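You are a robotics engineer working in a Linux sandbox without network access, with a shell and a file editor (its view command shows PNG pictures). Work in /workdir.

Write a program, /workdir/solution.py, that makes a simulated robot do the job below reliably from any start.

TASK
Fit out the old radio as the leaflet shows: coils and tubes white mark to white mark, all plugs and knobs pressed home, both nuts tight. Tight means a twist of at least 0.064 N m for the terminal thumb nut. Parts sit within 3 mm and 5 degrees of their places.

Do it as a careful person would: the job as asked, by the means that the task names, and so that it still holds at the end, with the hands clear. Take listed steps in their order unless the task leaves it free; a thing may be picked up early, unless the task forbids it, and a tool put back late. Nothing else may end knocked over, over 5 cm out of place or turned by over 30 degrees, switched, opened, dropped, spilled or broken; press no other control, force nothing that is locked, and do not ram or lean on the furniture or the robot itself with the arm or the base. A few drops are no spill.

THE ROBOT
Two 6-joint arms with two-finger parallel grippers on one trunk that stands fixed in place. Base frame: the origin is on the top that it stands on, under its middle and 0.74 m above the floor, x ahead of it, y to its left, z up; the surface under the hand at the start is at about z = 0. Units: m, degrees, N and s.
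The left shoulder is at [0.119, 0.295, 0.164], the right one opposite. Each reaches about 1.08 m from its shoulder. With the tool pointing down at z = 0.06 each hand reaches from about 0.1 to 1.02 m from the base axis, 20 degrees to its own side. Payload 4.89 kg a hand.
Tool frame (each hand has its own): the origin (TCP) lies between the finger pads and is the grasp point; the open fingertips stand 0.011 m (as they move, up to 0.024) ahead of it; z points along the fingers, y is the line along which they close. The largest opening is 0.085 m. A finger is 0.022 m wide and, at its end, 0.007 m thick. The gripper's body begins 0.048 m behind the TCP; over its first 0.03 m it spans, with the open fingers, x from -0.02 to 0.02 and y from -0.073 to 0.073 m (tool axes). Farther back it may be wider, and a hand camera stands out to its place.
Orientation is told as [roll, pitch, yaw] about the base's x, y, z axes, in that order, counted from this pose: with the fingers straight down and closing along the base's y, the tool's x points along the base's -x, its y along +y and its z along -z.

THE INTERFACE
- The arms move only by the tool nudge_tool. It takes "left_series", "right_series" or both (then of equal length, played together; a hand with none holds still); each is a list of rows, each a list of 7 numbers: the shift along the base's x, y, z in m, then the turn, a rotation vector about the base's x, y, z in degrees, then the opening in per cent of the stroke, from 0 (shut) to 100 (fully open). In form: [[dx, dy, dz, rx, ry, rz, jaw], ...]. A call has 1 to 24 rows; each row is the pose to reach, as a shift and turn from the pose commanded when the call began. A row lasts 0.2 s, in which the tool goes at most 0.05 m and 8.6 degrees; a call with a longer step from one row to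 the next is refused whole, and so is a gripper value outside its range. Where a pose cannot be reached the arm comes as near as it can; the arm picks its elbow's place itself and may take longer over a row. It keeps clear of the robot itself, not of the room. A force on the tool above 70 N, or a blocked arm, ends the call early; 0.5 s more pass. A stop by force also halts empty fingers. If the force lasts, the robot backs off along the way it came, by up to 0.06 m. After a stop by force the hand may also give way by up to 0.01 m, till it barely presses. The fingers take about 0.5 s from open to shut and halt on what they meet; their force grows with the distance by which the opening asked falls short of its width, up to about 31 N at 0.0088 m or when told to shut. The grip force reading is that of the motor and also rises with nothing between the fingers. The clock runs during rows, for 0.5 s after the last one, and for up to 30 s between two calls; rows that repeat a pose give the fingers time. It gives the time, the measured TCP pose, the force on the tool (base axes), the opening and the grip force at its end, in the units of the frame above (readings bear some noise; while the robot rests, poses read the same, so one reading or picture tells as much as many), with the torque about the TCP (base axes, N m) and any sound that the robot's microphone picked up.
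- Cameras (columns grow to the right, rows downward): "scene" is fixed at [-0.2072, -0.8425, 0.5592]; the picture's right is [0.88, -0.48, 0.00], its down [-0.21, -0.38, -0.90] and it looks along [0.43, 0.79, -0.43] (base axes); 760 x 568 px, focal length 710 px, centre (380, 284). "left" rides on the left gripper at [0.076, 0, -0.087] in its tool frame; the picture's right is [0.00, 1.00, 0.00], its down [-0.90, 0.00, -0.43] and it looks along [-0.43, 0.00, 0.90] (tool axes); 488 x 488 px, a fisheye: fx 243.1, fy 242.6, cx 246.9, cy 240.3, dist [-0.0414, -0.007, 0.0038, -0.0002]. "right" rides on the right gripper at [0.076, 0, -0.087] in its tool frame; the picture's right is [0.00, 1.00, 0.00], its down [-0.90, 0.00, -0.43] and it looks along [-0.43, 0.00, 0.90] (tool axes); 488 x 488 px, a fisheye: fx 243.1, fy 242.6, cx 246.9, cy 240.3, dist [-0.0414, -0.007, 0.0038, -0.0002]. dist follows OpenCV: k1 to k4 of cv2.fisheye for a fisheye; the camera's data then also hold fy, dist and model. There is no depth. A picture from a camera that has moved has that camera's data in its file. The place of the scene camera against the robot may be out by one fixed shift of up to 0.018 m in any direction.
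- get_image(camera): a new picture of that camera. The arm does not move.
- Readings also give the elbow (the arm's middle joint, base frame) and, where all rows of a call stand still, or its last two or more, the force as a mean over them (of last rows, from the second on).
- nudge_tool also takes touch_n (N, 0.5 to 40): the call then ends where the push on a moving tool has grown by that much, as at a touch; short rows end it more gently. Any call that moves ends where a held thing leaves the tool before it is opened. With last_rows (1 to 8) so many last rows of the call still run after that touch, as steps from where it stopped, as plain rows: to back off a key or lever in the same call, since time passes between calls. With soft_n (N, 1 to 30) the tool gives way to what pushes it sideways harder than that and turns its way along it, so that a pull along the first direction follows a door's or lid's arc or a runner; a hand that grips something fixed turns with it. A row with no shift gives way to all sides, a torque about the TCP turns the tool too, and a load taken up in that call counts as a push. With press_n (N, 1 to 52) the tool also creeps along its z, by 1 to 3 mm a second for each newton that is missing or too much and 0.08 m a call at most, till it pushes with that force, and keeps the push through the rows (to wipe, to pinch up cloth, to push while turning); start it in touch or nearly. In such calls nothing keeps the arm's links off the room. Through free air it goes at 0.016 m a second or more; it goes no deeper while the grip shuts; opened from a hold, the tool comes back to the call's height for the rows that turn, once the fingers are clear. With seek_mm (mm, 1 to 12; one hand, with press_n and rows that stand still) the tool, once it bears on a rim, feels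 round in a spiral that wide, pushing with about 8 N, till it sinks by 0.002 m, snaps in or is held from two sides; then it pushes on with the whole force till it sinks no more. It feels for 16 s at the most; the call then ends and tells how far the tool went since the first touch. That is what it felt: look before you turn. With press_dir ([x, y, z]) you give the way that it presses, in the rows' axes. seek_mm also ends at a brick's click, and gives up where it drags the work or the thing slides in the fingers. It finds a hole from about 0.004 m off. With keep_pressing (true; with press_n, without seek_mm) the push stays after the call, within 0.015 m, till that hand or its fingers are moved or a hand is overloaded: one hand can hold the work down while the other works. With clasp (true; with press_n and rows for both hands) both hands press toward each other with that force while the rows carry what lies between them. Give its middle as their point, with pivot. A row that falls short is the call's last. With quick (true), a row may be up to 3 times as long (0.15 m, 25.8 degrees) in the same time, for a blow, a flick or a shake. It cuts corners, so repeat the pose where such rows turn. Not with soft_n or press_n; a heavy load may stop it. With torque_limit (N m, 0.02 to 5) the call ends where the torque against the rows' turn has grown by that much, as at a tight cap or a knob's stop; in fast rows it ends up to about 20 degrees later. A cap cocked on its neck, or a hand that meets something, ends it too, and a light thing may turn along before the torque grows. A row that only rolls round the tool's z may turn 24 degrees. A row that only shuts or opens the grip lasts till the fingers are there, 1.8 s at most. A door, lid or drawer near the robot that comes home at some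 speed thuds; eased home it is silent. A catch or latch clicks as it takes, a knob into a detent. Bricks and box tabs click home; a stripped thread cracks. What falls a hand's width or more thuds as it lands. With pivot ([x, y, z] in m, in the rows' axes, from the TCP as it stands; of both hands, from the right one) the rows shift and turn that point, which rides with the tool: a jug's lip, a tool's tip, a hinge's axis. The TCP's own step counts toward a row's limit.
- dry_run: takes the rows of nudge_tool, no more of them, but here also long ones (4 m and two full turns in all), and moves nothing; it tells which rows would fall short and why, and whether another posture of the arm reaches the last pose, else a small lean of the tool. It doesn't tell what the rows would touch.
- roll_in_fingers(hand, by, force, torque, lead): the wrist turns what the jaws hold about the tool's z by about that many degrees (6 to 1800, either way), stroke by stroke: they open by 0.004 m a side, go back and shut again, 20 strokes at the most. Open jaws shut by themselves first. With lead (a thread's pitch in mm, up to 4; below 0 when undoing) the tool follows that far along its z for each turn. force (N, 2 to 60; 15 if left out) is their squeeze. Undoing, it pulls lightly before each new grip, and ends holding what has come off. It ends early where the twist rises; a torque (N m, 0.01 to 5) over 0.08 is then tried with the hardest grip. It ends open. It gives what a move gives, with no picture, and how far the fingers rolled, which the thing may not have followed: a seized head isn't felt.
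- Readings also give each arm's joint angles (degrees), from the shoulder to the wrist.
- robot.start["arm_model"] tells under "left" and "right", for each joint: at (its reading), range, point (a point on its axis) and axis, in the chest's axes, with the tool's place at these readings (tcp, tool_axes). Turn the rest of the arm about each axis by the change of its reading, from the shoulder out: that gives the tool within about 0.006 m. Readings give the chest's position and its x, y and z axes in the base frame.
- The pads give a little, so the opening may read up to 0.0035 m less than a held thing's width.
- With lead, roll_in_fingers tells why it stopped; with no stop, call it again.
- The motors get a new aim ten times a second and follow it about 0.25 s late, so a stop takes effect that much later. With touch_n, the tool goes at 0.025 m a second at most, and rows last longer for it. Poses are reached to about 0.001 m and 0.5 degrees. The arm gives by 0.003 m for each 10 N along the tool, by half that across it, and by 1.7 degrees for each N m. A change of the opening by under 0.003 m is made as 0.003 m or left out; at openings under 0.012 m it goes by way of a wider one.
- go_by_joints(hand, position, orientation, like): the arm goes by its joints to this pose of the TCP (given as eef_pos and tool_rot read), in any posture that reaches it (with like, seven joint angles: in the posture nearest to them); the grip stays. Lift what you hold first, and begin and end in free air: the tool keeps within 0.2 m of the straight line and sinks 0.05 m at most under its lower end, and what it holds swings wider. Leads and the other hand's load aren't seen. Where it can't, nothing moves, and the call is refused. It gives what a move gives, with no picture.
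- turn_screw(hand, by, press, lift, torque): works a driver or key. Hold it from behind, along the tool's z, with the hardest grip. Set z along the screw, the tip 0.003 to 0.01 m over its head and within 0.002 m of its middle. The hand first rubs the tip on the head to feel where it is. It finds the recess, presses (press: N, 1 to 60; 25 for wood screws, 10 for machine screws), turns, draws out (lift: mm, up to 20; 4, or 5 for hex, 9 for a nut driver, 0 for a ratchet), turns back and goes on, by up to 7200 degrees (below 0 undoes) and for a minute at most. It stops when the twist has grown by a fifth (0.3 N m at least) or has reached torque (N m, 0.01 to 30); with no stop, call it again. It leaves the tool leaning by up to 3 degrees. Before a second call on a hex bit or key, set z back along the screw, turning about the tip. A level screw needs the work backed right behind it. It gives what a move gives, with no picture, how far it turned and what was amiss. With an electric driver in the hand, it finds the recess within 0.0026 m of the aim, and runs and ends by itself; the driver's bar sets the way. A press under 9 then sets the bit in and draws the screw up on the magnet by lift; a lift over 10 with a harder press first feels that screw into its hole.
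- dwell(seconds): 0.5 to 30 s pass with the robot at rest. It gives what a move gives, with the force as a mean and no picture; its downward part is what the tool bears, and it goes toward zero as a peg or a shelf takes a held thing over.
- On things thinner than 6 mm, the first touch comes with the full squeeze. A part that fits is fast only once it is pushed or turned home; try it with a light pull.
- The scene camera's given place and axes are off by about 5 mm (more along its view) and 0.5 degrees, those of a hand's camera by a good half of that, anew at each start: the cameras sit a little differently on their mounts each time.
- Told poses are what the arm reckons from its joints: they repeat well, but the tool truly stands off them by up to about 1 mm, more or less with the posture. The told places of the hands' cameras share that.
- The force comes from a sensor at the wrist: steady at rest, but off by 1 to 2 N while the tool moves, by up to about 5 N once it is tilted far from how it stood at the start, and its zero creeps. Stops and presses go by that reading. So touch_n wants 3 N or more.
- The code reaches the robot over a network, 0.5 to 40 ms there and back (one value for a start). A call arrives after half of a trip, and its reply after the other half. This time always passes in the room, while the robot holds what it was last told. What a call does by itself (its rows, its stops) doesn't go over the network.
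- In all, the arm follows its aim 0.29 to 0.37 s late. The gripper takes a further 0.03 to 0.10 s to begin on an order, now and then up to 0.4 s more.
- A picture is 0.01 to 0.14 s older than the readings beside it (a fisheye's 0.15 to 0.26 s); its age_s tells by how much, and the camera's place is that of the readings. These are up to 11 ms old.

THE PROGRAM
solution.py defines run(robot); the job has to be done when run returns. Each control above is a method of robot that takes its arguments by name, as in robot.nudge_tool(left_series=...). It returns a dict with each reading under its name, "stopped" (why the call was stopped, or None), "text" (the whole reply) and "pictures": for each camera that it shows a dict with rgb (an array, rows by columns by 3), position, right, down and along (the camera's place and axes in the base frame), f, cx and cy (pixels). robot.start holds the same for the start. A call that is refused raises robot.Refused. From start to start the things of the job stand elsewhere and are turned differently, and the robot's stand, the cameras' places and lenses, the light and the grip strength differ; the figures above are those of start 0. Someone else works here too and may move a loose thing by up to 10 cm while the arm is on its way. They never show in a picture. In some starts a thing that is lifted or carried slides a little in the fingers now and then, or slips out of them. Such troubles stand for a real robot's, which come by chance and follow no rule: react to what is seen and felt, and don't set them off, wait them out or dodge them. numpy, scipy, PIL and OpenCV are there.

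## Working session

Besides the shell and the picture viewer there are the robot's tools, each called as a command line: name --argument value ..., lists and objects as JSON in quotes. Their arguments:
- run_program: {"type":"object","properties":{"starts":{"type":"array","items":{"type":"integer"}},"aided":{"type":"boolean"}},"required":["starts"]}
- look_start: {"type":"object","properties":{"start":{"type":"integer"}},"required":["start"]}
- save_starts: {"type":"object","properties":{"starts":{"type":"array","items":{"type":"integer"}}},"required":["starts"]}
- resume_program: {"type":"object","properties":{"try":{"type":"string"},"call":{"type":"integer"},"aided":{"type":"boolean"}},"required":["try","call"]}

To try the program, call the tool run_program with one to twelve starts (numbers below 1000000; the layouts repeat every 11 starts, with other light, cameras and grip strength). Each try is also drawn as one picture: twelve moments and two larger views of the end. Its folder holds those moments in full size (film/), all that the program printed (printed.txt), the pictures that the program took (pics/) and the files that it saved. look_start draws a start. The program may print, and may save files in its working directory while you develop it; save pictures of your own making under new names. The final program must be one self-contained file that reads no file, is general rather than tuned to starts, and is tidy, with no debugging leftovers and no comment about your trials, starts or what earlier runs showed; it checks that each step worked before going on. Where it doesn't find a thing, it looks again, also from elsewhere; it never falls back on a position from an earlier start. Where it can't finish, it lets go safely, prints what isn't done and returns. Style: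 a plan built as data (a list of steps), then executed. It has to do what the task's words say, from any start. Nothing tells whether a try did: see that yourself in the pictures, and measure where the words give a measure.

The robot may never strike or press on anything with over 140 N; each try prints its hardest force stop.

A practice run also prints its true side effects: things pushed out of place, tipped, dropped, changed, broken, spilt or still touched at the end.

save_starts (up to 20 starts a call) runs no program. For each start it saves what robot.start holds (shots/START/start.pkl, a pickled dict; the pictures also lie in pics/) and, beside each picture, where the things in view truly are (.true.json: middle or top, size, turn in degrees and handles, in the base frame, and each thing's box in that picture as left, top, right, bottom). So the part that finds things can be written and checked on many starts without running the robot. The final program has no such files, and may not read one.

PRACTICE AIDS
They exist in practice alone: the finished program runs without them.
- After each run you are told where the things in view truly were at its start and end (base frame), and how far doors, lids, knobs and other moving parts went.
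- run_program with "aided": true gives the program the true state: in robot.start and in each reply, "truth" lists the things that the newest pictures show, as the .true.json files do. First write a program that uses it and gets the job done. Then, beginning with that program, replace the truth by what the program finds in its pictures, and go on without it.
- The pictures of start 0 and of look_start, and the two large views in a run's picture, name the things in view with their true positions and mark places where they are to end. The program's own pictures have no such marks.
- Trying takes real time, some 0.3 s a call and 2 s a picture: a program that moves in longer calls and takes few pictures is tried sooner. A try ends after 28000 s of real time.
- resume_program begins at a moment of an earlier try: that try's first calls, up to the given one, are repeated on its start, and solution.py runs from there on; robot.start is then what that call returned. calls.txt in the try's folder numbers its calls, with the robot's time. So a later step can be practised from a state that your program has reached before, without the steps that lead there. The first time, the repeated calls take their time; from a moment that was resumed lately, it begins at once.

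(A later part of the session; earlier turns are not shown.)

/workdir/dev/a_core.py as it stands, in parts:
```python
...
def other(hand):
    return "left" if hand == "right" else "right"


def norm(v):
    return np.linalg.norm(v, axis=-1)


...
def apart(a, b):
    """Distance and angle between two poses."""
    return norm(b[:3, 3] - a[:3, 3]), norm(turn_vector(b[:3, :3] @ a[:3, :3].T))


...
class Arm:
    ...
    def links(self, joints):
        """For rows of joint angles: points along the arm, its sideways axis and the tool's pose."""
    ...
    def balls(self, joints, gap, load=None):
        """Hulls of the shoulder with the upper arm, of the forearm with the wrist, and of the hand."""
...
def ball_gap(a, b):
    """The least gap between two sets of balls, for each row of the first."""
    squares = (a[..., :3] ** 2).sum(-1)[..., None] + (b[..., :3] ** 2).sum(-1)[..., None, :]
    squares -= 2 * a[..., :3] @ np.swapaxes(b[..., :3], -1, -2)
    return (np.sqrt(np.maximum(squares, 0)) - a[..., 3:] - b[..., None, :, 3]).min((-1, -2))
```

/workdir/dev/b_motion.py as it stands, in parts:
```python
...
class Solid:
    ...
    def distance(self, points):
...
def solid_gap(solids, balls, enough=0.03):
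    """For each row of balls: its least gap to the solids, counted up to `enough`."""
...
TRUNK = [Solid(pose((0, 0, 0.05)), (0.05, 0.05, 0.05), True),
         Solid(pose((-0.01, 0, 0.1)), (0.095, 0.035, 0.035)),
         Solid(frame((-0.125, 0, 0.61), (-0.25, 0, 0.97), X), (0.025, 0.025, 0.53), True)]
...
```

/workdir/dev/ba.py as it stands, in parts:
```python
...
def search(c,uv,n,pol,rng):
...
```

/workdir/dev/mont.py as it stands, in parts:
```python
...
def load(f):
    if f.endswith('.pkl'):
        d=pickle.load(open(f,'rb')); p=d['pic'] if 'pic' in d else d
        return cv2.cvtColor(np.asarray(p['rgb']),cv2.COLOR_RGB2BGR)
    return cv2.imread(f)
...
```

run_program --starts '[0,1,3,7,8,9]' --aided true

```text
start 0: the program ran to its end; ended at 36 s after 201 calls; force stops 0; side effects: none; picture: runs/011_start0/film.png
truly, at the start (base frame, m): breadboard radio middle [0.221, -0.039, 0.033], turned 79.0 degrees; green radio coil middle [0.504, 0.275, 0.017], turned 39.0 degrees; red radio coil middle [0.44, -0.008, 0.017], turned -123.0 degrees; detector tube middle [0.116, 0.274, 0.017], turned 111.0 degrees; amplifier tube middle [0.468, 0.184, 0.017], turned -69.0 degrees; amplifier tube middle [0.433, 0.099, 0.017], turned 117.0 degrees; amplifier tube middle [0.241, 0.393, 0.017], turned 129.0 degrees; tuning dial middle [0.306, -0.38, 0.013], turned 61.0 degrees; tuning dial middle [0.424, -0.431, 0.013], turned -55.0 degrees; filament knob middle [0.437, -0.177, 0.013], turned 166.0 degrees; terminal thumb nut middle [0.375, -0.221, 0.006], turned 6.0 degrees; terminal thumb nut middle [0.407, -0.282, 0.006], turned 79.0 degrees; leaflet middle [0.622, -0.04, 0.133], turned -90.0 degrees; tube holder middle [0.333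, 0.255, 0.01], turned -90.0 degrees
truly, at the end (base frame, m): breadboard radio middle [0.221, -0.039, 0.033], turned 79.0 degrees; green radio coil middle [0.504, 0.275, 0.017], turned 39.0 degrees; red radio coil middle [0.44, -0.008, 0.017], turned -123.0 degrees; detector tube middle [0.116, 0.274, 0.017], turned 111.0 degrees; amplifier tube middle [0.468, 0.184, 0.017], turned -69.0 degrees; amplifier tube middle [0.433, 0.099, 0.017], turned 117.0 degrees; amplifier tube middle [0.241, 0.393, 0.017], turned 129.0 degrees; tuning dial middle [0.306, -0.38, 0.013], turned 61.0 degrees; tuning dial middle [0.424, -0.431, 0.013], turned -55.0 degrees; filament knob middle [0.437, -0.177, 0.013], turned 166.0 degrees; terminal thumb nut middle [0.375, -0.221, 0.006], turned 6.0 degrees; terminal thumb nut middle [0.407, -0.282, 0.006], turned 79.0 degrees; leaflet middle [0.622, -0.04, 0.133], turned -90.0 degrees
{'stopped': None, 'text': 'every row is in reach', 'every row is in reach': '', 'truth': [{'name': 'breadboard radio', 'centre': [0.221, -0.039, 0.033], 'size': [0.36, 0.176, 0.066], 'yaw': 79.0, 'tilt': 0, 'foot_top_z': [0.0, 0.066]}, {'name': 'green radio coil', 'centre': [0.504, 0.275, 0.017], 'size': [0.036, 0.036, 0.079], 'yaw': 39.0, 'tilt': 88, 'foot_top_z': [-0.006, 0.039]}, {'name': 'red radio coil', 'centre': [0.44, -0.008, 0.017], 'size': [0.036, 0.036, 0.079], 'yaw': -123.0, 'tilt': 88, 'foot_top_z': [-0.006, 0.039]}, {'name': 'detector tube', 'centre': [0.116, 0.274, 0.017], 'size': [0.037, 0.037, 0.105], 'yaw': 111.0, 'tilt': 88, 'foot_top_z': [-0.008, 0.042]}, {'name': 'amplifier tube', 'centre': [0.468, 0.184, 0.017], 'size': [0.037, 0.037, 0.105], 'yaw': -69.0, 'tilt': 88, 'foot_top_z': [-0.008, 0.042]}, {'name': 'amplifier tube', 'centre':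 [0.433, 0.099, 0.017], 'size': [0.037, 0.037, 0.105], 'yaw': 117.0, 'tilt': 88, 'foot_top_z': [-0.008, 0.042]}, {'name': 'amplifier tube', 'centre': [0.241, 0.393, 0.017], 'size': [0.037, 0.037, 0.105], 'yaw': 129.0, 'tilt': 88, 'foot_top_z': [-0.008, 0.042]}, {'name': 'tuning dial', 'centre': [0.306, -0.38, 0.013], 'size': [0.07, 0.07, 0.025], 'yaw': 61.0, 'tilt': 0, 'foot_top_z': [0.0, 0.025]}, {'name': 'tuning dial', 'centre': [0.424, -0.431, 0.013], 'size': [0.07, 0.07, 0.025], 'yaw': -55.0, 'tilt': 0, 'foot_top_z': [0.0, 0.025]}, {'name': 'filament knob', 'centre': [0.437, -0.177, 0.013], 'size': [0.042, 0.042, 0.025], 'yaw': 166.0, 'tilt': 0, 'foot_top_z': [0.0, 0.025]}, {'name': 'terminal thumb nut', 'centre': [0.375, -0.221, 0.006], 'size': [0.018, 0.018, 0.011], 'yaw': 6.0, 'tilt': 0, 'foot_top_z': [0.0, 0.011]}, {'name': 'terminal thumb nut', 'centre': [0.407, -0.282, 0.006], 'size': [0.018, 0.018, 0.011], 'yaw': 79.0, 'tilt': 0, 'foot_top_z': [0.0, 0.011]}, {'name': 'tube holder', 'centre': [0.333, 0.255, 0.01], 'size': [0.12, 0.172, 0.02], 'yaw': -90.0, 'tilt': 0, 'foot_top_z': [0.0, 0.02]}, {'name': 'leaflet', 'centre': [0.622, -0.04, 0.133], 'size': [0.42, 0.193, 0.265], 'yaw': -90.0, 'tilt': 0, 'foot_top_z': [0.0, 0.265]}], 'pictures': {}}
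192 147.15326952934265 34.9

start 1: the program ran to its end; ended at 49 s after 203 calls; force stops 0; side effects: none; picture: runs/011_start1/film.png
truly, at the start (base frame, m): breadboard radio middle [0.312, -0.053, 0.033], turned -12.0 degrees; green radio coil middle [0.48, 0.266, 0.017], turned -160.0 degrees; red radio coil middle [0.206, 0.153, 0.017], turned 2.0 degrees; detector tube middle [0.271, 0.119, 0.017], turned -141.0 degrees; amplifier tube middle [0.234, 0.38, 0.017], turned -99.0 degrees; amplifier tube middle [0.463, 0.158, 0.017], turned 16.0 degrees; tuning dial middle [0.363, -0.371, 0.013], turned 99.0 degrees; tuning dial middle [0.219, -0.39, 0.013], turned -104.0 degrees; filament knob middle [0.314, -0.238, 0.013], turned 50.0 degrees; terminal thumb nut middle [0.164, -0.263, 0.006], turned 89.0 degrees; terminal thumb nut middle [0.2, -0.204, 0.006], turned -170.0 degrees; leaflet middle [0.628, -0.081, 0.133], turned -91.0 degrees; tube holder middle [0.333, 0.255, 0.01], turned -90.0 degrees
truly, at the end (base frame, m): breadboard radio middle [0.312, -0.053, 0.033], turned -12.0 degrees; green radio coil middle [0.48, 0.266, 0.017], turned -160.0 degrees; red radio coil middle [0.206, 0.153, 0.017], turned 2.0 degrees; detector tube middle [0.271, 0.119, 0.017], turned -141.0 degrees; amplifier tube middle [0.234, 0.38, 0.017], turned -99.0 degrees; amplifier tube middle [0.463, 0.158, 0.017], turned 16.0 degrees; tuning dial middle [0.363, -0.371, 0.013], turned 99.0 degrees; tuning dial middle [0.219, -0.39, 0.013], turned -104.0 degrees; filament knob middle [0.314, -0.238, 0.013], turned 50.0 degrees; terminal thumb nut middle [0.164, -0.263, 0.006], turned 89.0 degrees; terminal thumb nut middle [0.2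, -0.204, 0.006], turned -170.0 degrees; leaflet middle [0.628, -0.081, 0.133], turned -91.0 degrees; tube holder middle [0.333, 0.255, 0.01], turned -90.0 degrees
{'stopped': None, 'text': 'every row is in reach', 'every row is in reach': '', 'truth': [{'name': 'breadboard radio', 'centre': [0.312, -0.053, 0.033], 'size': [0.36, 0.176, 0.066], 'yaw': -12.0, 'tilt': 0, 'foot_top_z': [0.0, 0.066]}, {'name': 'green radio coil', 'centre': [0.48, 0.266, 0.017], 'size': [0.036, 0.036, 0.079], 'yaw': -160.0, 'tilt': 88, 'foot_top_z': [-0.006, 0.039]}, {'name': 'red radio coil', 'centre': [0.206, 0.153, 0.017], 'size': [0.036, 0.036, 0.079], 'yaw': 2.0, 'tilt': 88, 'foot_top_z': [-0.006, 0.039]}, {'name': 'detector tube', 'centre': [0.271, 0.119, 0.017], 'size': [0.037, 0.037, 0.105], 'yaw': -141.0, 'tilt': 87, 'foot_top_z': [-0.011, 0.046]}, {'name': 'amplifier tube', 'centre': [0.234, 0.38, 0.017], 'size': [0.037, 0.037, 0.105], 'yaw': -99.0, 'tilt': 88, 'foot_top_z': [-0.008, 0.042]}, {'name': 'amplifier tube', 'centre': [0.463, 0.158, 0.017], 'size': [0.037, 0.037, 0.105], 'yaw': 16.0, 'tilt': 88, 'foot_top_z': [-0.008, 0.042]}, {'name': 'tuning dial', 'centre': [0.363, -0.371, 0.013], 'size': [0.07, 0.07, 0.025], 'yaw': 99.0, 'tilt': 0, 'foot_top_z': [0.0, 0.025]}, {'name': 'tuning dial', 'centre': [0.219, -0.39, 0.013], 'size': [0.07, 0.07, 0.025], 'yaw': -104.0, 'tilt': 0, 'foot_top_z': [0.0, 0.025]}, {'name': 'filament knob', 'centre': [0.314, -0.238, 0.013], 'size': [0.042, 0.042, 0.025], 'yaw': 50.0, 'tilt': 0, 'foot_top_z': [0.0, 0.025]}, {'name': 'terminal thumb nut', 'centre': [0.164, -0.263, 0.006], 'size': [0.018, 0.018, 0.011], 'yaw': 89.0, 'tilt': 0, 'foot_top_z': [0.0, 0.011]}, {'name': 'terminal thumb nut', 'centre': [0.2, -0.204, 0.006], 'size': [0.018, 0.018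, 0.011], 'yaw': -170.0, 'tilt': 0, 'foot_top_z': [0.0, 0.011]}, {'name': 'leaflet', 'centre': [0.628, -0.081, 0.133], 'size': [0.42, 0.193, 0.265], 'yaw': -91.0, 'tilt': 0, 'foot_top_z': [0.0, 0.265]}, {'name': 'tube holder', 'centre': [0.333, 0.255, 0.01], 'size': [0.12, 0.172, 0.02], 'yaw': -90.0, 'tilt': 0, 'foot_top_z': [0.0, 0.02]}], 'pictures': {}}
192 217.09872245788574 48.0

start 3: the program ran to its end; ended at 39 s after 202 calls; force stops 0; side effects: none; picture: runs/011_start3/film.png
truly, at the start (base frame, m): breadboard radio middle [0.4, -0.011, 0.033], turned 84.0 degrees; green radio coil middle [0.243, 0.133, 0.017], turned -141.0 degrees; red radio coil middle [0.166, 0.138, 0.017], turned 85.0 degrees; detector tube middle [0.492, 0.244, 0.017], turned 149.0 degrees; amplifier tube middle [0.303, 0.38, 0.017], turned -102.0 degrees; amplifier tube middle [0.473, 0.382, 0.017], turned 94.0 degrees; amplifier tube middle [0.172, 0.273, 0.017], turned 20.0 degrees; tuning dial middle [0.184, -0.025, 0.013], turned -80.0 degrees; tuning dial middle [0.232, -0.352, 0.013], turned 158.0 degrees; filament knob middle [0.505, -0.375, 0.013], turned 30.0 degrees; terminal thumb nut middle [0.36, -0.298, 0.006], turned -128.0 degrees; leaflet middle [0.631, -0.053, 0.133], turned -90.0 degrees; tube holder middle [0.333, 0.255, 0.01], turned -90.0 degrees
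truly, at the end (base frame, m): breadboard radio middle [0.4, -0.011, 0.033], turned 84.0 degrees; green radio coil middle [0.243, 0.133, 0.017], turned -141.0 degrees; red radio coil middle [0.166, 0.138, 0.017], turned 85.0 degrees; detector tube middle [0.492, 0.244, 0.017], turned 149.0 degrees; amplifier tube middle [0.303, 0.38, 0.017], turned -102.0 degrees; amplifier tube middle [0.473, 0.382, 0.017], turned 94.0 degrees; amplifier tube middle [0.172, 0.273, 0.017], turned 20.0 degrees; tuning dial middle [0.184, -0.025, 0.013], turned -80.0 degrees; tuning dial middle [0.232, -0.352, 0.013], turned 158.0 degrees; filament knob middle [0.505, -0.375, 0.013], turned 30.0 degrees; terminal thumb nut middle [0.36, -0.298, 0.006], turned -128.0 degrees; tube holder middle [0.333, 0.255, 0.01], turned -90.0 degrees
: [0.036, 0.036, 0.079], 'yaw': -141.0, 'tilt': 88, 'foot_top_z': [-0.006, 0.039]}, {'name': 'red radio coil', 'centre': [0.166, 0.138, 0.017], 'size': [0.036, 0.036, 0.079], 'yaw': 85.0, 'tilt': 88, 'foot_top_z': [-0.006, 0.039]}, {'name': 'detector tube', 'centre': [0.492, 0.244, 0.017], 'size': [0.037, 0.037, 0.105], 'yaw': 149.0, 'tilt': 88, 'foot_top_z': [-0.008, 0.042]}, {'name': 'amplifier tube', 'centre': [0.303, 0.38, 0.017], 'size': [0.037, 0.037, 0.105], 'yaw': -102.0, 'tilt': 88, 'foot_top_z': [-0.008, 0.042]}, {'name': 'amplifier tube', 'centre': [0.473, 0.382, 0.017], 'size': [0.037, 0.037, 0.105], 'yaw': 94.0, 'tilt': 88, 'foot_top_z': [-0.008, 0.042]}, {'name': 'amplifier tube', 'centre': [0.172, 0.273, 0.017], 'size': [0.037, 0.037, 0.105], 'yaw': 20.0, 'tilt': 88, 'foot_top_z': [-0.008, 0.042]}, {'name': 'tuning dial', 'centre': [0.184, -0.025, 0.013], 'size': [0.07, 0.07, 0.025], 'yaw': -80.0, 'tilt': 0, 'foot_top_z': [0.0, 0.025]}, {'name':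 'tuning dial', 'centre': [0.232, -0.352, 0.013], 'size': [0.07, 0.07, 0.025], 'yaw': 158.0, 'tilt': 0, 'foot_top_z': [0.0, 0.025]}, {'name': 'filament knob', 'centre': [0.505, -0.375, 0.013], 'size': [0.042, 0.042, 0.025], 'yaw': 30.0, 'tilt': 0, 'foot_top_z': [0.0, 0.025]}, {'name': 'terminal thumb nut', 'centre': [0.36, -0.298, 0.006], 'size': [0.018, 0.018, 0.011], 'yaw': -128.0, 'tilt': 0, 'foot_top_z': [0.0, 0.011]}, {'name': 'leaflet', 'centre': [0.631, -0.053, 0.133], 'size': [0.42, 0.193, 0.265], 'yaw': -90.0, 'tilt': 0, 'foot_top_z': [0.0, 0.265]}, {'name': 'tube holder', 'centre': [0.333, 0.255, 0.01], 'size': [0.12, 0.172, 0.02], 'yaw': -90.0, 'tilt': 0, 'foot_top_z': [0.0, 0.02]}], 'pictures': {}}
LAG (np.float64(0.014307253892273547), np.float64(3.983947949612847)) 0.4228, -0.2326, 0.2856]
right_tool_rot: [29.9, 51.8, 175.6]
right_force: [1.5, -2.2, -2.5]
right_wrist_torque: [-0.03, -0.08, 0.06]
right_finger_gap: 0.0852
right_grip_force: 0.0
right_joint angles: [36.5, -10.0, 0.0, 130.8, 140.2, 145.4, -134.6]
right_elbow: [-0.0032, -0.4582, 0.5831]
right hand out of reach, approached as far as the arm can: row 13 (row 13: the arm would meet the robot's body; short by 0.015 m and 4.0 degrees)
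right joints allow a turn about the tool's z of: [310.0, -40.0]
chest position: [0.0002, -0.0, 0.1643]
chest axes: [[1.0, 0.0, 0.0], [0.0, 1.0, 0.0], [0.0, 0.0, 1.0]]
LAG2 (np.float64(0.01449971042906701), np.float64(3.9438389849650006))
the right arm fell short of its aim
192 144.72514247894287 38.2

start 7: the program ran to its end; ended at 46 s after 202 calls; force stops 0; side effects: none; picture: runs/011_start7/film.png
truly, at the start (base frame, m): breadboard radio middle [0.215, -0.075, 0.033], turned -100.0 degrees; green radio coil middle [0.536, 0.332, 0.017], turned 79.0 degrees; red radio coil middle [0.114, 0.19, 0.017], turned 55.0 degrees; detector tube middle [0.431, -0.005, 0.017], turned 154.0 degrees; amplifier tube middle [0.178, 0.35, 0.017], turned -37.0 degrees; amplifier tube middle [0.406, 0.11, 0.017], turned -123.0 degrees; amplifier tube middle [0.294, 0.366, 0.02], turned 37.0 degrees; tuning dial middle [0.197, -0.325, 0.013], turned 179.0 degrees; tuning dial middle [0.441, -0.242, 0.013], turned -48.0 degrees; filament knob middle [0.436, -0.115, 0.013], turned -96.0 degrees; terminal thumb nut middle [0.363, -0.338, 0.006], turned 149.0 degrees; terminal thumb nut middle [0.356, -0.462, 0.006], turned 60.0 degrees; leaflet middle [0.622, -0.04, 0.133], turned -90.0 degrees; tube holder middle [0.333, 0.255, 0.01], turned -90.0 degrees
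truly, at the end (base frame, m): breadboard radio middle [0.215, -0.075, 0.033], turned -100.0 degrees; green radio coil middle [0.536, 0.332, 0.017], turned 79.0 degrees; red radio coil middle [0.114, 0.19, 0.017], turned 55.0 degrees; detector tube middle [0.431, -0.005, 0.017], turned 154.0 degrees; amplifier tube middle [0.178, 0.35, 0.017], turned -37.0 degrees; amplifier tube middle [0.406, 0.11, 0.017], turned -123.0 degrees; amplifier tube middle [0.294, 0.366, 0.02], turned 37.0 degrees; tuning dial middle [0.197, -0.325, 0.013], turned 179.0 degrees; tuning dial middle [0.441, -0.242, 0.013], turned -48.0 degrees; filament knob middle [0.436, -0.115, 0.013], turned -96.0 degrees; terminal thumb nut middle [0.363, -0.338, 0.006], turned 149.0 degrees; terminal thumb nut middle [0.356, -0.462, 0.006], turned 60.0 degrees; tube holder middle [0.333, 0.255, 0.01], turned -90.0 degrees; leaflet middle [0.622, -0.04, 0.133], turned -90.0 degrees
{'stopped': None, 'text': 'every row is in reach', 'every row is in reach': '', 'truth': [{'name': 'breadboard radio', 'centre': [0.215, -0.075, 0.033], 'size': [0.36, 0.176, 0.066], 'yaw': -100.0, 'tilt': 0, 'foot_top_z': [0.0, 0.066]}, {'name': 'green radio coil', 'centre': [0.536, 0.332, 0.017], 'size': [0.036, 0.036, 0.079], 'yaw': 79.0, 'tilt': 88, 'foot_top_z': [-0.006, 0.039]}, {'name': 'red radio coil', 'centre': [0.114, 0.19, 0.017], 'size': [0.036, 0.036, 0.079], 'yaw': 55.0, 'tilt': 88, 'foot_top_z': [-0.006, 0.039]}, {'name': 'detector tube', 'centre': [0.431, -0.005, 0.017], 'size': [0.037, 0.037, 0.105], 'yaw': 154.0, 'tilt': 88, 'foot_top_z': [-0.008, 0.042]}, {'name': 'amplifier tube', 'centre': [0.178, 0.35, 0.017], 'size': [0.037, 0.037, 0.105], 'yaw': -37.0, 'tilt': 88, 'foot_top_z': [-0.008, 0.042]}, {'name':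 'amplifier tube', 'centre': [0.406, 0.11, 0.017], 'size': [0.037, 0.037, 0.105], 'yaw': -123.0, 'tilt': 88, 'foot_top_z': [-0.008, 0.042]}, {'name': 'amplifier tube', 'centre': [0.294, 0.366, 0.02], 'size': [0.037, 0.037, 0.105], 'yaw': 37.0, 'tilt': 96, 'foot_top_z': [-0.008, 0.048]}, {'name': 'tuning dial', 'centre': [0.197, -0.325, 0.013], 'size': [0.07, 0.07, 0.025], 'yaw': 179.0, 'tilt': 0, 'foot_top_z': [0.0, 0.025]}, {'name': 'tuning dial', 'centre': [0.441, -0.242, 0.013], 'size': [0.07, 0.07, 0.025], 'yaw': -48.0, 'tilt': 0, 'foot_top_z': [0.0, 0.025]}, {'name': 'filament knob', 'centre': [0.436, -0.115, 0.013], 'size': [0.042, 0.042, 0.025], 'yaw': -96.0, 'tilt': 0, 'foot_top_z': [0.0, 0.025]}, {'name': 'terminal thumb nut', 'centre': [0.363, -0.338, 0.006], 'size': [0.018, 0.018, 0.011], 'yaw': 149.0, 'tilt': 0, 'foot_top_z': [0.0, 0.011]}, {'name': 'terminal thumb nut', 'centre': [0.356, -0.462, 0.006], 'size': [0.018, 0.018, 0.011], 'yaw': 60.0, 'tilt': 0, 'foot_top_z': [0.0, 0.011]}, {'name': 'leaflet', 'centre': [0.622, -0.04, 0.133], 'size': [0.42, 0.193, 0.265], 'yaw': -90.0, 'tilt': 0, 'foot_top_z': [0.0, 0.265]}, {'name': 'tube holder', 'centre': [0.333, 0.255, 0.01], 'size': [0.12, 0.172, 0.02], 'yaw': -90.0, 'tilt': 0, 'foot_top_z': [0.0, 0.02]}], 'pictures': {}}
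192 185.76477432250977 44.9

start 8: the program ran to its end; ended at 31 s after 200 calls; force stops 0; side effects: none; picture: runs/011_start8/film.png
truly, at the start (base frame, m): breadboard radio middle [0.278, -0.077, 0.033], turned -29.0 degrees; green radio coil middle [0.451, 0.187, 0.017], turned -23.0 degrees; red radio coil middle [0.179, 0.271, 0.017], turned 29.0 degrees; detector tube middle [0.318, 0.153, 0.021], turned -131.0 degrees; amplifier tube middle [0.243, 0.361, 0.017], turned -66.0 degrees; amplifier tube middle [0.462, 0.403, 0.017], turned 45.0 degrees; amplifier tube middle [0.194, 0.14, 0.017], turned 141.0 degrees; tuning dial middle [0.359, -0.348, 0.013], turned -90.0 degrees; tuning dial middle [0.172, -0.344, 0.013], turned -126.0 degrees; filament knob middle [0.265, -0.523, 0.013], turned 130.0 degrees; terminal thumb nut middle [0.562, -0.356, 0.006], turned -19.0 degrees; terminal thumb nut middle [0.449, -0.377, 0.006], turned -174.0 degrees; leaflet middle [0.626, 0.067, 0.133], turned -91.0 degrees; tube holder middle [0.333, 0.255, 0.01], turned -90.0 degrees; large clock wheel middle [0.333, -0.754, 0.028], turned -90.0 degrees
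truly, at the end (base frame, m): breadboard radio middle [0.278, -0.077, 0.033], turned -29.0 degrees; green radio coil middle [0.451, 0.187, 0.017], turned -23.0 degrees; red radio coil middle [0.179, 0.271, 0.017], turned 29.0 degrees; detector tube middle [0.318, 0.153, 0.021], turned -131.0 degrees; amplifier tube middle [0.243, 0.361, 0.017], turned -66.0 degrees; amplifier tube middle [0.462, 0.403, 0.017], turned 45.0 degrees; amplifier tube middle [0.194, 0.14, 0.017], turned 141.0 degrees; tuning dial middle [0.359, -0.348, 0.013], turned -90.0 degrees; tuning dial middle [0.172, -0.344, 0.013], turned -126.0 degrees; filament knob middle [0.265, -0.523, 0.013], turned 130.0 degrees; terminal thumb nut middle [0.562, -0.356, 0.006], turned -19.0 degrees; terminal thumb nut middle [0.449, -0.377, 0.006], turned -174.0 degrees; leaflet middle [0.626, 0.067, 0.133], turned -91.0 degrees; large clock wheel middle [0.333, -0.754, 0.028], turned -90.0 degrees; hour wheel middle [0.261, -0.754, 0.021], turned -90.0 degrees
egrees; no clear posture reaches the last pose from here; it does with the tool turned by [-12.0, 8.0, 0.0] degrees about the base axes)', 'left hand would fall short': 'row 23, 24 (row 23: the arm would meet the other arm; short by 0.008 m and 2.0 degrees; no clear posture reaches the last pose from here; it does with the tool turned by [-12.0, 8.0, 0.0] degrees about the base axes)', 'truth': [{'name': 'breadboard radio', 'centre': [0.278, -0.077, 0.033], 'size': [0.36, 0.176, 0.066], 'yaw': -29.0, 'tilt': 0, 'foot_top_z': [0.0, 0.066]}, {'name': 'green radio coil', 'centre': [0.451, 0.187, 0.017], 'size': [0.036, 0.036, 0.079], 'yaw': -23.0, 'tilt': 88, 'foot_top_z': [-0.006, 0.039]}, {'name': 'red radio coil', 'centre': [0.179, 0.271, 0.017], 'size':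 [0.036, 0.036, 0.079], 'yaw': 29.0, 'tilt': 88, 'foot_top_z': [-0.006, 0.039]}, {'name': 'detector tube', 'centre': [0.318, 0.153, 0.021], 'size': [0.037, 0.037, 0.105], 'yaw': -131.0, 'tilt': 99, 'foot_top_z': [-0.009, 0.052]}, {'name': 'amplifier tube', 'centre': [0.243, 0.361, 0.017], 'size': [0.037, 0.037, 0.105], 'yaw': -66.0, 'tilt': 88, 'foot_top_z': [-0.008, 0.042]}, {'name': 'amplifier tube', 'centre': [0.462, 0.403, 0.017], 'size': [0.037, 0.037, 0.105], 'yaw': 45.0, 'tilt': 88, 'foot_top_z': [-0.008, 0.042]}, {'name': 'amplifier tube', 'centre': [0.194, 0.14, 0.017], 'size': [0.037, 0.037, 0.105], 'yaw': 141.0, 'tilt': 88, 'foot_top_z': [-0.008, 0.042]}, {'name': 'tuning dial', 'centre': [0.359, -0.348, 0.013], 'size': [0.07, 0.07, 0.025], 'yaw': -90.0, 'tilt': 0, 'foot_top_z': [0.0, 0.025]}, {'name': 'tuning dial', 'centre': [0.172, -0.344, 0.013], 'size': [0.07, 0.07, 0.025], 'yaw': -126.0, 'tilt': 0, 'foot_top_z': [0.0, 0.025]}, {'name': 'filament knob', 'centre': [0.265, -0.523, 0.013], 'size': [0.042, 0.042, 0.025], 'yaw': 130.0, 'tilt': 0, 'foot_top_z': [0.0, 0.025]}, {'name': 'terminal thumb nut', 'centre': [0.562, -0.356, 0.006], 'size': [0.018, 0.018, 0.011], 'yaw': -19.0, 'tilt': 0, 'foot_top_z': [0.0, 0.011]}, {'name': 'terminal thumb nut', 'centre': [0.449, -0.377, 0.006], 'size': [0.018, 0.018, 0.011], 'yaw': -174.0, 'tilt': 0, 'foot_top_z': [0.0, 0.011]}, {'name': 'leaflet', 'centre': [0.626, 0.067, 0.133], 'size': [0.42, 0.193, 0.265], 'yaw': -91.0, 'tilt': 0, 'foot_top_z': [0.0, 0.265]}, {'name': 'large clock wheel', 'centre': [0.333, -0.754, 0.028], 'size': [0.046, 0.046, 0.035], 'yaw': -90.0, 'tilt': 0, 'foot_top_z': [0.01, 0.045]}], 'pictures': {}}
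192 142.58155345916748 30.2

start 9: the program ran to its end; ended at 57 s after 204 calls; force stops 0; side effects: none; picture: runs/011_start9/film.png
truly, at the start (base frame, m): breadboard radio middle [0.311, -0.05, 0.033], turned -92.0 degrees; green radio coil middle [0.482, 0.14, 0.017], turned 98.0 degrees; red radio coil middle [0.546, 0.331, 0.017], turned -100.0 degrees; detector tube middle [0.299, 0.407, 0.017], turned -58.0 degrees; amplifier tube middle [0.175, 0.361, 0.017], turned -67.0 degrees; amplifier tube middle [0.083, 0.168, 0.017], turned 95.0 degrees; amplifier tube middle [0.497, 0.243, 0.017], turned 124.0 degrees; tuning dial middle [0.559, -0.321, 0.013], turned -177.0 degrees; tuning dial middle [0.468, -0.162, 0.013], turned -176.0 degrees; terminal thumb nut middle [0.445, -0.047, 0.006], turned 10.0 degrees; terminal thumb nut middle [0.326, -0.326, 0.006], turned -23.0 degrees; leaflet middle [0.632, -0.03, 0.133], turned -90.0 degrees; tube holder middle [0.333, 0.255, 0.01], turned -90.0 degrees
truly, at the end (base frame, m): breadboard radio middle [0.311, -0.05, 0.033], turned -92.0 degrees; green radio coil middle [0.482, 0.14, 0.017], turned 98.0 degrees; red radio coil middle [0.546, 0.331, 0.017], turned -100.0 degrees; detector tube middle [0.299, 0.407, 0.017], turned -58.0 degrees; amplifier tube middle [0.175, 0.361, 0.017], turned -67.0 degrees; amplifier tube middle [0.497, 0.243, 0.017], turned 124.0 degrees; tuning dial middle [0.559, -0.321, 0.013], turned -177.0 degrees; tuning dial middle [0.468, -0.162, 0.013], turned -176.0 degrees; terminal thumb nut middle [0.445, -0.047, 0.006], turned 10.0 degrees; terminal thumb nut middle [0.326, -0.326, 0.006], turned -23.0 degrees; leaflet middle [0.632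, -0.03, 0.133], turned -90.0 degrees; tube holder middle [0.333, 0.255, 0.01], turned -90.0 degrees
{'stopped': None, 'text': 'left hand would fall short: row 23, 24 (row 23: the arm would meet the other arm; short by 0.006 m and 0.0 degrees; no clear posture reaches the last pose from here; it does with the tool turned by [-15.0, -1.0, 0.0] degrees about the base axes)', 'left hand would fall short': 'row 23, 24 (row 23: the arm would meet the other arm; short by 0.006 m and 0.0 degrees; no clear posture reaches the last pose from here; it does with the tool turned by [-15.0, -1.0, 0.0] degrees about the base axes)', 'truth': [{'name': 'breadboard radio', 'centre': [0.311, -0.05, 0.033], 'size': [0.36, 0.176, 0.066], 'yaw': -92.0, 'tilt': 0, 'foot_top_z': [0.0, 0.066]}, {'name': 'green radio coil', 'centre': [0.482, 0.14, 0.017], 'size': [0.036, 0.036, 0.079], 'yaw': 98.0, 'tilt': 88, 'foot_top_z': [-0.006, 0.039]}, {'name': 'red radio coil', 'centre': [0.546, 0.331, 0.017], 'size': [0.036, 0.036, 0.079], 'yaw': -100.0, 'tilt': 88, 'foot_top_z': [-0.006, 0.039]}, {'name': 'detector tube', 'centre': [0.299, 0.407, 0.017], 'size': [0.037, 0.037, 0.105], 'yaw': -58.0, 'tilt': 88, 'foot_top_z': [-0.008, 0.042]}, {'name': 'amplifier tube', 'centre': [0.175, 0.361, 0.017], 'size': [0.037, 0.037, 0.105], 'yaw': -67.0, 'tilt': 88, 'foot_top_z': [-0.008, 0.042]}, {'name': 'amplifier tube', 'centre': [0.083, 0.168, 0.017], 'size': [0.037, 0.037, 0.105], 'yaw': 95.0, 'tilt': 88, 'foot_top_z': [-0.008, 0.042]}, {'name': 'amplifier tube', 'centre': [0.497, 0.243, 0.017], 'size': [0.037, 0.037, 0.105], 'yaw': 124.0, 'tilt': 88, 'foot_top_z': [-0.008, 0.042]}, {'name': 'tuning dial', 'centre': [0.559, -0.321, 0.013], 'size': [0.07, 0.07, 0.025], 'yaw': -177.0, 'tilt': 0, 'foot_top_z':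 [0.0, 0.025]}, {'name': 'tuning dial', 'centre': [0.468, -0.162, 0.013], 'size': [0.07, 0.07, 0.025], 'yaw': -176.0, 'tilt': 0, 'foot_top_z': [0.0, 0.025]}, {'name': 'terminal thumb nut', 'centre': [0.445, -0.047, 0.006], 'size': [0.018, 0.018, 0.011], 'yaw': 10.0, 'tilt': 0, 'foot_top_z': [0.0, 0.011]}, {'name': 'terminal thumb nut', 'centre': [0.326, -0.326, 0.006], 'size': [0.018, 0.018, 0.011], 'yaw': -23.0, 'tilt': 0, 'foot_top_z': [0.0, 0.011]}, {'name': 'leaflet', 'centre': [0.632, -0.03, 0.133], 'size': [0.42, 0.193, 0.265], 'yaw': -90.0, 'tilt': 0, 'foot_top_z': [0.0, 0.265]}, {'name': 'tube holder', 'centre': [0.333, 0.255, 0.01], 'size': [0.12, 0.172, 0.02], 'yaw': -90.0, 'tilt': 0, 'foot_top_z': [0.0, 0.02]}], 'pictures': {}}
192 215.32967567443848 56.1
```

```bash
cd /workdir/dev; cat > t_dry.py <<'E'
from fake import *
import collections
recs=[]
for f in glob.glob('../runs/011_*/dry.pkl'): recs+=pickle.load(open(f,'rb'))
why=collections.Counter(); rows=[]
for r in recs:
    m=re.search(r'\(row (\d+): ([^;]*);',r['text']); h=r['h']
    k=int(m.group(1))-1 if m else None; w=m.group(2) if m else 'ok'; why[w]+=1
    A=ARMS[h].balls(r['qq'],0.085); B=ARMS[other(h)].balls(r['o'],0.085)
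    al=np.concatenate([A[0][:,6:],A[1],A[2]],1); ob=np.concatenate(B,1)
    g=dict(other=ball_gap(np.concatenate(A,1),ob),trunk=solid_gap(TRUNK,al,0.3),own=ball_gap(np.concatenate([A[1],A[2]],1)[:,10:],A[0][:,:-7]))
    rows.append((w,k,g,r,A,B))
print(why)
if __name__=='__main__':
  for w in why:
    if w=='ok': continue
    sel=[x for x in rows if x[0]==w]
    for key in ('other','trunk','own'):
        v=np.array([x[2][key][x[1]] for x in sel]); print(w,key,np.percentile(v,[0,10,50,90,97,100]).round(3))
  for w,k,g,r,A,B in rows:
    if w=='ok': continue
    if min(g['other'][k],g['trunk'][k],g['own'][k])>0.022:
        a=np.concatenate(A,1)[k]; b=np.concatenate(B,1)[0]; d=norm(a[:,None,:3]-b[None,:,:3])-a[:,None,3]-b[None,:,3]; i,j=np.unravel_index(d.argmin(),d.shape)
        t=np.min([s.distance(a[6:,:3])-a[6:,3] for s in TRUNK],0)
        print(w[18:],k,r['h'],{q:round(g[q][k],3) for q in g},'pair',i,j,'tb',t.argmin()+6,a[t.argmin()+6].round(3),r['qq'][k].round(0))
E
python3 t_dry.py | sed 's/np.float64//g' | cut -c1-220 | head -70
```

```text
Counter({'ok': 798, 'the arm would meet the other arm': 207, 'joint 6 at its end (1 is at the shoulder)': 85, "the arm would meet the robot's body": 60, 'joint 3 at its end (1 is at the shoulder)': 1, "the arm can't take
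the arm would meet the other arm other [-0.002  0.003  0.009  0.028  0.053  0.124]
the arm would meet the other arm trunk [0.005 0.07  0.141 0.19  0.199 0.215]
the arm would meet the other arm own [0.153 0.218 0.246 0.27  0.28  0.295]
the arm would meet the robot's body other [0.004 0.139 0.32  0.406 0.413 0.457]
the arm would meet the robot's body trunk [0.001 0.03  0.131 0.175 0.245 0.285]
the arm would meet the robot's body own [0.002 0.006 0.016 0.134 0.235 0.279]
joint 6 at its end (1 is at the shoulder) other [0.01  0.025 0.111 0.219 0.328 0.344]
joint 6 at its end (1 is at the shoulder) trunk [0.031 0.07  0.165 0.189 0.192 0.194]
joint 6 at its end (1 is at the shoulder) own [0.02  0.182 0.24  0.273 0.282 0.288]
joint 3 at its end (1 is at the shoulder) other [0.055 0.055 0.055 0.055 0.055 0.055]
joint 3 at its end (1 is at the shoulder) trunk [0.186 0.186 0.186 0.186 0.186 0.186]
joint 3 at its end (1 is at the shoulder) own [0.271 0.271 0.271 0.271 0.271 0.271]
the arm can't take that pose from this posture other [0.313 0.313 0.313 0.313 0.313 0.313]
the arm can't take that pose from this posture trunk [0.023 0.023 0.023 0.023 0.023 0.023]
the arm can't take that pose from this posture own [0.097 0.097 0.097 0.097 0.097 0.097]
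 the other arm 19 left {'other': (0.031), 'trunk': (0.048), 'own': (0.246)} pair 54 20 tb 49 [-0.    -0.055  0.537  0.044] [ 81.  12.  86.  66. 127. -37.]
 the other arm 21 left {'other': (0.024), 'trunk': (0.047), 'own': (0.243)} pair 54 21 tb 49 [ 0.004 -0.075  0.468  0.044] [ 81.  16.  88. 115. 128.   6.]
 the other arm 9 right {'other': (0.093), 'trunk': (0.185), 'own': (0.222)} pair 62 79 tb 28 [ 0.054 -0.218  0.57   0.062] [ 41.  17. 107. 160. 108.  40.]
 the other arm 20 right {'other': (0.029), 'trunk': (0.133), 'own': (0.236)} pair 96 61 tb 28 [ 0.094 -0.119  0.501  0.062] [ 52.  37.  95. 180.  99.  45.]
 the other arm 16 right {'other': (0.048), 'trunk': (0.171), 'own': (0.244)} pair 53 54 tb 28 [ 0.051 -0.204  0.563  0.062] [ 45.  20.  88. 113. 103.  67.]
 (1 is at the shoulder) 14 right {'other': (0.057), 'trunk': (0.183), 'own': (0.235)} pair 57 54 tb 28 [ 0.006 -0.242  0.578  0.062] [ 49.  13.  96. 118.  86.  19.]
 (1 is at the shoulder) 4 right {'other': (0.152), 'trunk': (0.191), 'own': (0.223)} pair 54 54 tb 10 [-0.035 -0.294  0.164  0.063] [ 37.  17. 106. 133.  86.   5.]
 (1 is at the shoulder) 4 right {'other': (0.142), 'trunk': (0.185), 'own': (0.213)} pair 56 54 tb 62 [ 0.248 -0.007  0.265  0.023] [ 46.   5. 113. 127.  86.   5.]
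 (1 is at the shoulder) 7 right {'other': (0.105), 'trunk': (0.129), 'own': (0.235)} pair 54 49 tb 89 [0.212 0.075 0.142 0.004] [ 61.  17.  95.  90. 105.  39.]
 (1 is at the shoulder) 8 right {'other': (0.084), 'trunk': (0.145), 'own': (0.243)} pair 54 52 tb 28 [ 0.044 -0.178  0.547  0.062] [ 53.  26.  88. 122.  87.  21.]
 (1 is at the shoulder) 4 right {'other': (0.16), 'trunk': (0.189), 'own': (0.254)} pair 96 96 tb 28 [ 0.12  -0.168  0.536  0.062] [ 39.  29.  78. 116.  86.  -2.]
 the other arm 20 left {'other': (0.024), 'trunk': (0.095), 'own': (0.28)} pair 72 10 tb 28 [0.098 0.059 0.435 0.062] [ 58.  50.  50.  74.  67. -27.]
 the other arm 20 right {'other': (0.024), 'trunk': (0.161), 'own': (0.236)} pair 54 27 tb 81 [0.226 0.103 0.186 0.004] [  59.   16.   95.  111.   90. -112.]
 the other arm 19 left {'other': (0.03), 'trunk': (0.181), 'own': (0.218)} pair 51 96 tb 28 [0.08  0.193 0.556 0.062] [ 41.  23. 109. 122. 113. -41.]
 the other arm 15 left {'other': (0.054), 'trunk': (0.159), 'own': (0.27)} pair 54 56 tb 28 [0.13  0.115 0.492 0.062] [ 47.  39.  62. 119. 109. -55.]
 the other arm 17 left {'other': (0.034), 'trunk': (0.109), 'own': (0.259)} pair 96 62 tb 28 [-0.002  0.169  0.536  0.062] [ 66.  29.  73. 115. 105. -35.]
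 (1 is at the shoulder) 5 left {'other': (0.11), 'trunk': (0.173), 'own': (0.243)} pair 58 62 tb 28 [0.092 0.174 0.543 0.062] [ 43.  27.  89. 158.  96. -74.]
 (1 is at the shoulder) 6 left {'other': (0.177), 'trunk': (0.106), 'own': (0.187)} pair 54 17 tb 48 [0.102 0.071 0.37  0.044] [ 61.  -0. 124. 114. 131. -25.]
 the robot's body 18 right {'other': (0.235), 'trunk': (0.051), 'own': (0.024)} pair 28 28 tb 28 [-0.004 -0.107  0.486  0.062] [-49. -41. 144.  89.  91. -83.]
 (1 is at the shoulder) 12 right {'other': (0.068), 'trunk': (0.174), 'own': (0.228)} pair 64 62 tb 10 [-0.008 -0.278  0.164  0.063] [  26.   10.  102.  120.   79. -101.]
 (1 is at the shoulder) 7 right {'other': (0.09), 'trunk': (0.188), 'own': (0.277)} pair 96 78 tb 10 [-0.031 -0.291  0.164  0.063] [ 35.  41.  53. 102. 100. -96.]
 (1 is at the shoulder) 15 right {'other': (0.052), 'trunk': (0.181), 'own': (0.23)} pair 78 62 tb 10 [-0.021 -0.285  0.164  0.063] [ 31.  14. 100. 114.  90. -96.]
 the robot's body 21 left {'other': (0.145), 'trunk': (0.024), 'own': (0.211)} pair 54 28 tb 52 [0.006 0.022 0.466 0.044] [ 78.  -9. 114.  89. 111. -86.]
 (1 is at the shoulder) 9 left {'other': (0.09), 'trunk': (0.098), 'own': (0.222)} pair 96 10 tb 78 [ 0.194 -0.073  0.145  0.018] [ 61.  18. 107. 125.  90. -99.]
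 (1 is at the shoulder) 16 left {'other': (0.03), 'trunk': (0.111), 'own': (0.275)} pair 54 49 tb 28 [0.022 0.156 0.53  0.062] [ 62.  30.  56.  74.  94. -98.]
 (1 is at the shoulder) 14 left {'other': (0.05), 'trunk': (0.065), 'own': (0.22)} pair 94 10 tb 64 [ 0.14  -0.057  0.172  0.004] [  67.    7.  108.  115.   87. -141.]
 the robot's body 7 right {'other': (0.256), 'trunk': (0.1), 'own': (0.077)} pair 54 10 tb 58 [ 0.129 -0.134  0.23   0.044] [ 55. -10. 135.  86. 108. -94.]
 (1 is at the shoulder) 20 right {'other': (0.038), 'trunk': (0.192), 'own': (0.223)} pair 64 59 tb 10 [-0.036 -0.294  0.164  0.063] [  37.   12.  106.  149.   64. -109.]
 (1 is at the shoulder) 20 right {'other': (0.072), 'trunk': (0.049), 'own': (0.206)} pair 64 10 tb 49 [ 0.062 -0.026  0.347  0.044] [ 70.   9. 116. 153. 100. -90.]
 the other arm 20 left {'other': (0.105), 'trunk': (0.053), 'own': (0.213)} pair 58 72 tb 49 [ 0.181 -0.025  0.144  0.044] [ 58.  38. 112. 193. 111.  49.]
 (1 is at the shoulder) 6 left {'other': (0.099), 'trunk': (0.162), 'own': (0.192)} pair 54 62 tb 78 [0.263 0.056 0.132 0.018] [ 35.   4. 122. 105.  92.  10.]
 (1 is at the shoulder) 16 left {'other': (0.046), 'trunk': (0.177), 'own': (0.236)} pair 57 96 tb 10 [-0.015  0.281  0.164  0.063] [28. 18. 95. 91. 83.  7.]
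 (1 is at the shoulder) 5 left {'other': (0.115), 'trunk': (0.171), 'own': (0.273)} pair 54 62 tb 18 [0.098 0.2   0.34  0.053] [ 42.  45.  58.  77.  85. -17.]
 (1 is at the shoulder) 20 left {'other': (0.024), 'trunk': (0.153), 'own': (0.248)} pair 78 14 tb 89 [ 0.174 -0.118  0.234  0.004] [66. 17. 84. 94. 87. 47.]
 (1 is at the shoulder) 3 left {'other': (0.328), 'trunk': (0.172), 'own': (0.252)} pair 53 62 tb 10 [-0.005  0.276  0.164  0.063] [ 24.  23.  80.  82.  83. -12.]
 (1 is at the shoulder) 5 left {'other': (0.115), 'trunk': (0.178), 'own': (0.268)} pair 54 62 tb 28 [0.136 0.136 0.509 0.062] [43. 36. 65. 87. 86.  9.]
 (1 is at the shoulder) 7 left {'other': (0.102), 'trunk': (0.137), 'own': (0.252)} pair 77 10 tb 28 [0.039 0.172 0.543 0.062] [55. 27. 80. 99. 87. 37.]
 (1 is at the shoulder) 5 left {'other': (0.112), 'trunk': (0.113), 'own': (0.222)} pair 79 10 tb 62 [ 0.183 -0.025  0.229  0.023] [ 52.  14. 107. 107.  85.  21.]
 (1 is at the shoulder) 5 left {'other': (0.113), 'trunk': (0.174), 'own': (0.26)} pair 79 62 tb 28 [0.105 0.163 0.535 0.062] [ 43.  29.  72. 130.  95.   5.]
 (1 is at the shoulder) 4 right {'other': (0.188), 'trunk': (0.194), 'own': (0.219)} pair 96 95 tb 10 [-0.038 -0.297  0.164  0.063] [ 39.   8. 109. 105.  90. -32.]
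 (1 is at the shoulder) 3 right {'other': (0.29), 'trunk': (0.17), 'own': (0.214)} pair 95 62 tb 10 [-0.001 -0.274  0.164  0.063] [ 23.   4. 112. 146.  90. -29.]
 (1 is at the shoulder) 15 right {'other': (0.213), 'trunk': (0.047), 'own': (0.177)} pair 54 18 tb 54 [ 0.044 -0.033  0.399  0.044] [ 70. -14. 125.  80. 134.  34.]
 (1 is at the shoulder) 5 right {'other': (0.116), 'trunk': (0.188), 'own': (0.263)} pair 95 62 tb 17 [ 0.073 -0.236  0.338  0.053] [ 38.  35.  69. 105.  90. -33.]
 (1 is at the shoulder) 21 left {'other': (0.028), 'trunk': (0.054), 'own': (0.283)} pair 54 36 tb 28 [0.003 0.107 0.487 0.062] [ 71.  41.  46.  87.  90. -90.]
 (1 is at the shoulder) 5 left {'other': (0.111), 'trunk': (0.14), 'own': (0.265)} pair 54 49 tb 28 [0.049 0.168 0.541 0.062] [  54.   27.   67.   65.  107. -127.]
 (1 is at the shoulder) 5 right {'other': (0.112), 'trunk': (0.151), 'own': (0.236)} pair 95 10 tb 28 [ 0.028 -0.196  0.557  0.062] [ 54.  22.  95. 117.  90. -29.]
 (1 is at the shoulder) 4 right {'other': (0.216), 'trunk': (0.186), 'own': (0.256)} pair 96 78 tb 10 [-0.028 -0.289  0.164  0.063] [ 34.  18.  76.  94.  90. -30.]
 (1 is at the shoulder) 9 right {'other': (0.096), 'trunk': (0.144), 'own': (0.242)} pair 57 62 tb 28 [ 0.016 -0.195  0.555  0.062] [ 57.  23.  89. 135. 117.   4.]
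 (1 is at the shoulder) 8 right {'other': (0.094), 'trunk': (0.127), 'own': (0.189)} pair 89 10 tb 49 [ 0.23  -0.069  0.22   0.044] [ 44.  23. 123. 179.  54.   7.]
 (1 is at the shoulder) 4 right {'other': (0.213), 'trunk': (0.186), 'own': (0.278)} pair 95 79 tb 10 [-0.029 -0.289  0.164  0.063] [ 34.  24.  53.  76.  90. -38.]
 (1 is at the shoulder) 5 right {'other': (0.112), 'trunk': (0.152), 'own': (0.24)} pair 54 62 tb 28 [ 0.032 -0.194  0.556  0.062] [ 53.  23.  91. 114.  90.  -5.]
 (1 is at the shoulder) 15 right {'other': (0.073), 'trunk': (0.041), 'own': (0.224)} pair 96 15 tb 62 [0.004 0.068 0.339 0.023] [ 72.   1. 105. 106.  90.  64.]
 the other arm 21 right {'other': (0.022), 'trunk': (0.121), 'own': (0.259)} pair 81 10 tb 28 [-0.032 -0.194  0.546  0.062] [ 72.  26.  73.  99.  90. -91.]
 the other arm 19 left {'other': (0.028), 'trunk': (0.143), 'own': (0.254)} pair 54 21 tb 28 [-0.024  0.214  0.559  0.062] [ 67.  22.  78. 100.  90. -66.]
```

```bash
cd /workdir/dev; cat > t_dry2.py <<'E'
from t_dry import *
def flip(r):
    T=ARMS[r['h']].links(np.vstack([r['qq'][0]-(r['qq'][1]-r['qq'][0]),r['qq']]))[2]
    return max(apart(T[0],t)[1] for t in T)>165
good=[x for x in rows if not flip(x[3])]
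print(collections.Counter(x[0] for x in good))
name=lambda i:'base' if i<6 else 'shoulder' if i<11 else 'upper' if i<24 else 'elbow' if i<29 else 'fore' if i<43 else 'w1' if i<49 else 'w2' if i<54 else 'w3' if i<59 else 'body' if i<62 else 'cam' if i<64 else 'fing'
res=collections.defaultdict(list)
for w,k,g,r,A,B in good:
    if 'meet' not in w: continue
    a=np.concatenate(A,1)[k]; b=np.concatenate(B,1)[0]
    if 'other' in w:
        d=norm(a[:,None,:3]-b[None,:,:3])-a[:,None,3]-b[None,:,3]; i,j=np.unravel_index(d.argmin(),d.shape); res[tuple(sorted((name(i),name(j))))].append(d.min())
    elif g['own'][k]<g['trunk'][k]:
        d=norm(a[39:,None,:3]-a[None,:22,:3])-a[39:,None,3]-a[None,:22,3]; i,j=np.unravel_index(d.argmin(),d.shape); res['own',name(i+39),name(j)].append(d.min())
    else:
        t=np.array([s.distance(a[6:,:3])-a[6:,3] for s in TRUNK]); i,j=np.unravel_index(t.argmin(),t.shape); res['trunk',i,name(j+6)].append(t.min())
for k,v in sorted(res.items(),key=str): print(k,len(v),(np.sort(v)[::-1][:8]*1000).round())
E
python3 t_dry2.py | sed 's/np.float64//g' | cut -c1-220 | head -70; grep -c . ../runs/011_start0/calls.txt; sed -n 3,8p ../runs/011_start0/calls.txt
```

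```text
Counter({'ok': 798, 'the arm would meet the other arm': 207, 'joint 6 at its end (1 is at the shoulder)': 85, "the arm would meet the robot's body": 60, 'joint 3 at its end (1 is at the shoulder)': 1, "the arm can't take
Counter({'ok': 769, 'the arm would meet the other arm': 178, "the arm would meet the robot's body": 42, 'joint 6 at its end (1 is at the shoulder)': 8})
('body', 'fing') 1 [10.]
('body', 'shoulder') 1 [21.]
('body', 'w1') 1 [1.]
('body', 'w2') 8 [14. 14. 11. 10. 10.  9.  8.  4.]
('body', 'w3') 13 [16. 12. 12. 11. 10.  9.  9.  8.]
('cam', 'fore') 1 [3.]
('cam', 'shoulder') 2 [4. 4.]
('cam', 'upper') 4 [10.  4.  4.  2.]
('elbow', 'w2') 4 [16. 15. 15. -2.]
('elbow', 'w3') 31 [34. 26. 23. 23. 21. 20. 18. 18.]
('fing', 'shoulder') 36 [28. 24. 22. 21. 20. 19. 17. 16.]
('fing', 'upper') 11 [21. 19. 19. 14. 13. 12. 11. 11.]
('fing', 'w2') 4 [13.  7.  3.  3.]
('fing', 'w3') 8 [11.  5.  4.  4.  3.  3.  3.  1.]
('fore', 'w2') 2 [5. 0.]
('fore', 'w3') 1 [2.]
('own', 'cam', 'shoulder') 2 [12.  3.]
('own', 'fing', 'base') 6 [18. 17. 17. 12. 10.  6.]
('own', 'fing', 'shoulder') 32 [24. 21. 21. 19. 19. 19. 18. 18.]
('own', 'fing', 'upper') 1 [24.]
('shoulder', 'w2') 3 [8. 4. 2.]
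('shoulder', 'w3') 4 [ 4.  3.  3. -2.]
('trunk', np.int64(2), 'elbow') 1 [30.]
('upper', 'w2') 6 [26. 19.  8.  5.  3. -1.]
('upper', 'w3') 9 [34. 31. 30. 28. 24. 15. 12.  9.]
('w1', 'w1') 2 [13. 13.]
('w1', 'w2') 14 [18. 15. 14. 14. 14. 13. 11. 10.]
('w2', 'w2') 1 [12.]
('w2', 'w3') 8 [15.  9.  6.  4.  4.  3.  1.  0.]
('w3', 'w3') 3 [12.  4.  3.]
201
3 2.3 s dry_run
4 2.3 s dry_run
5 2.3 s dry_run
6 2.4 s dry_run
7 2.4 s dry_run
8 2.4 s dry_run
```

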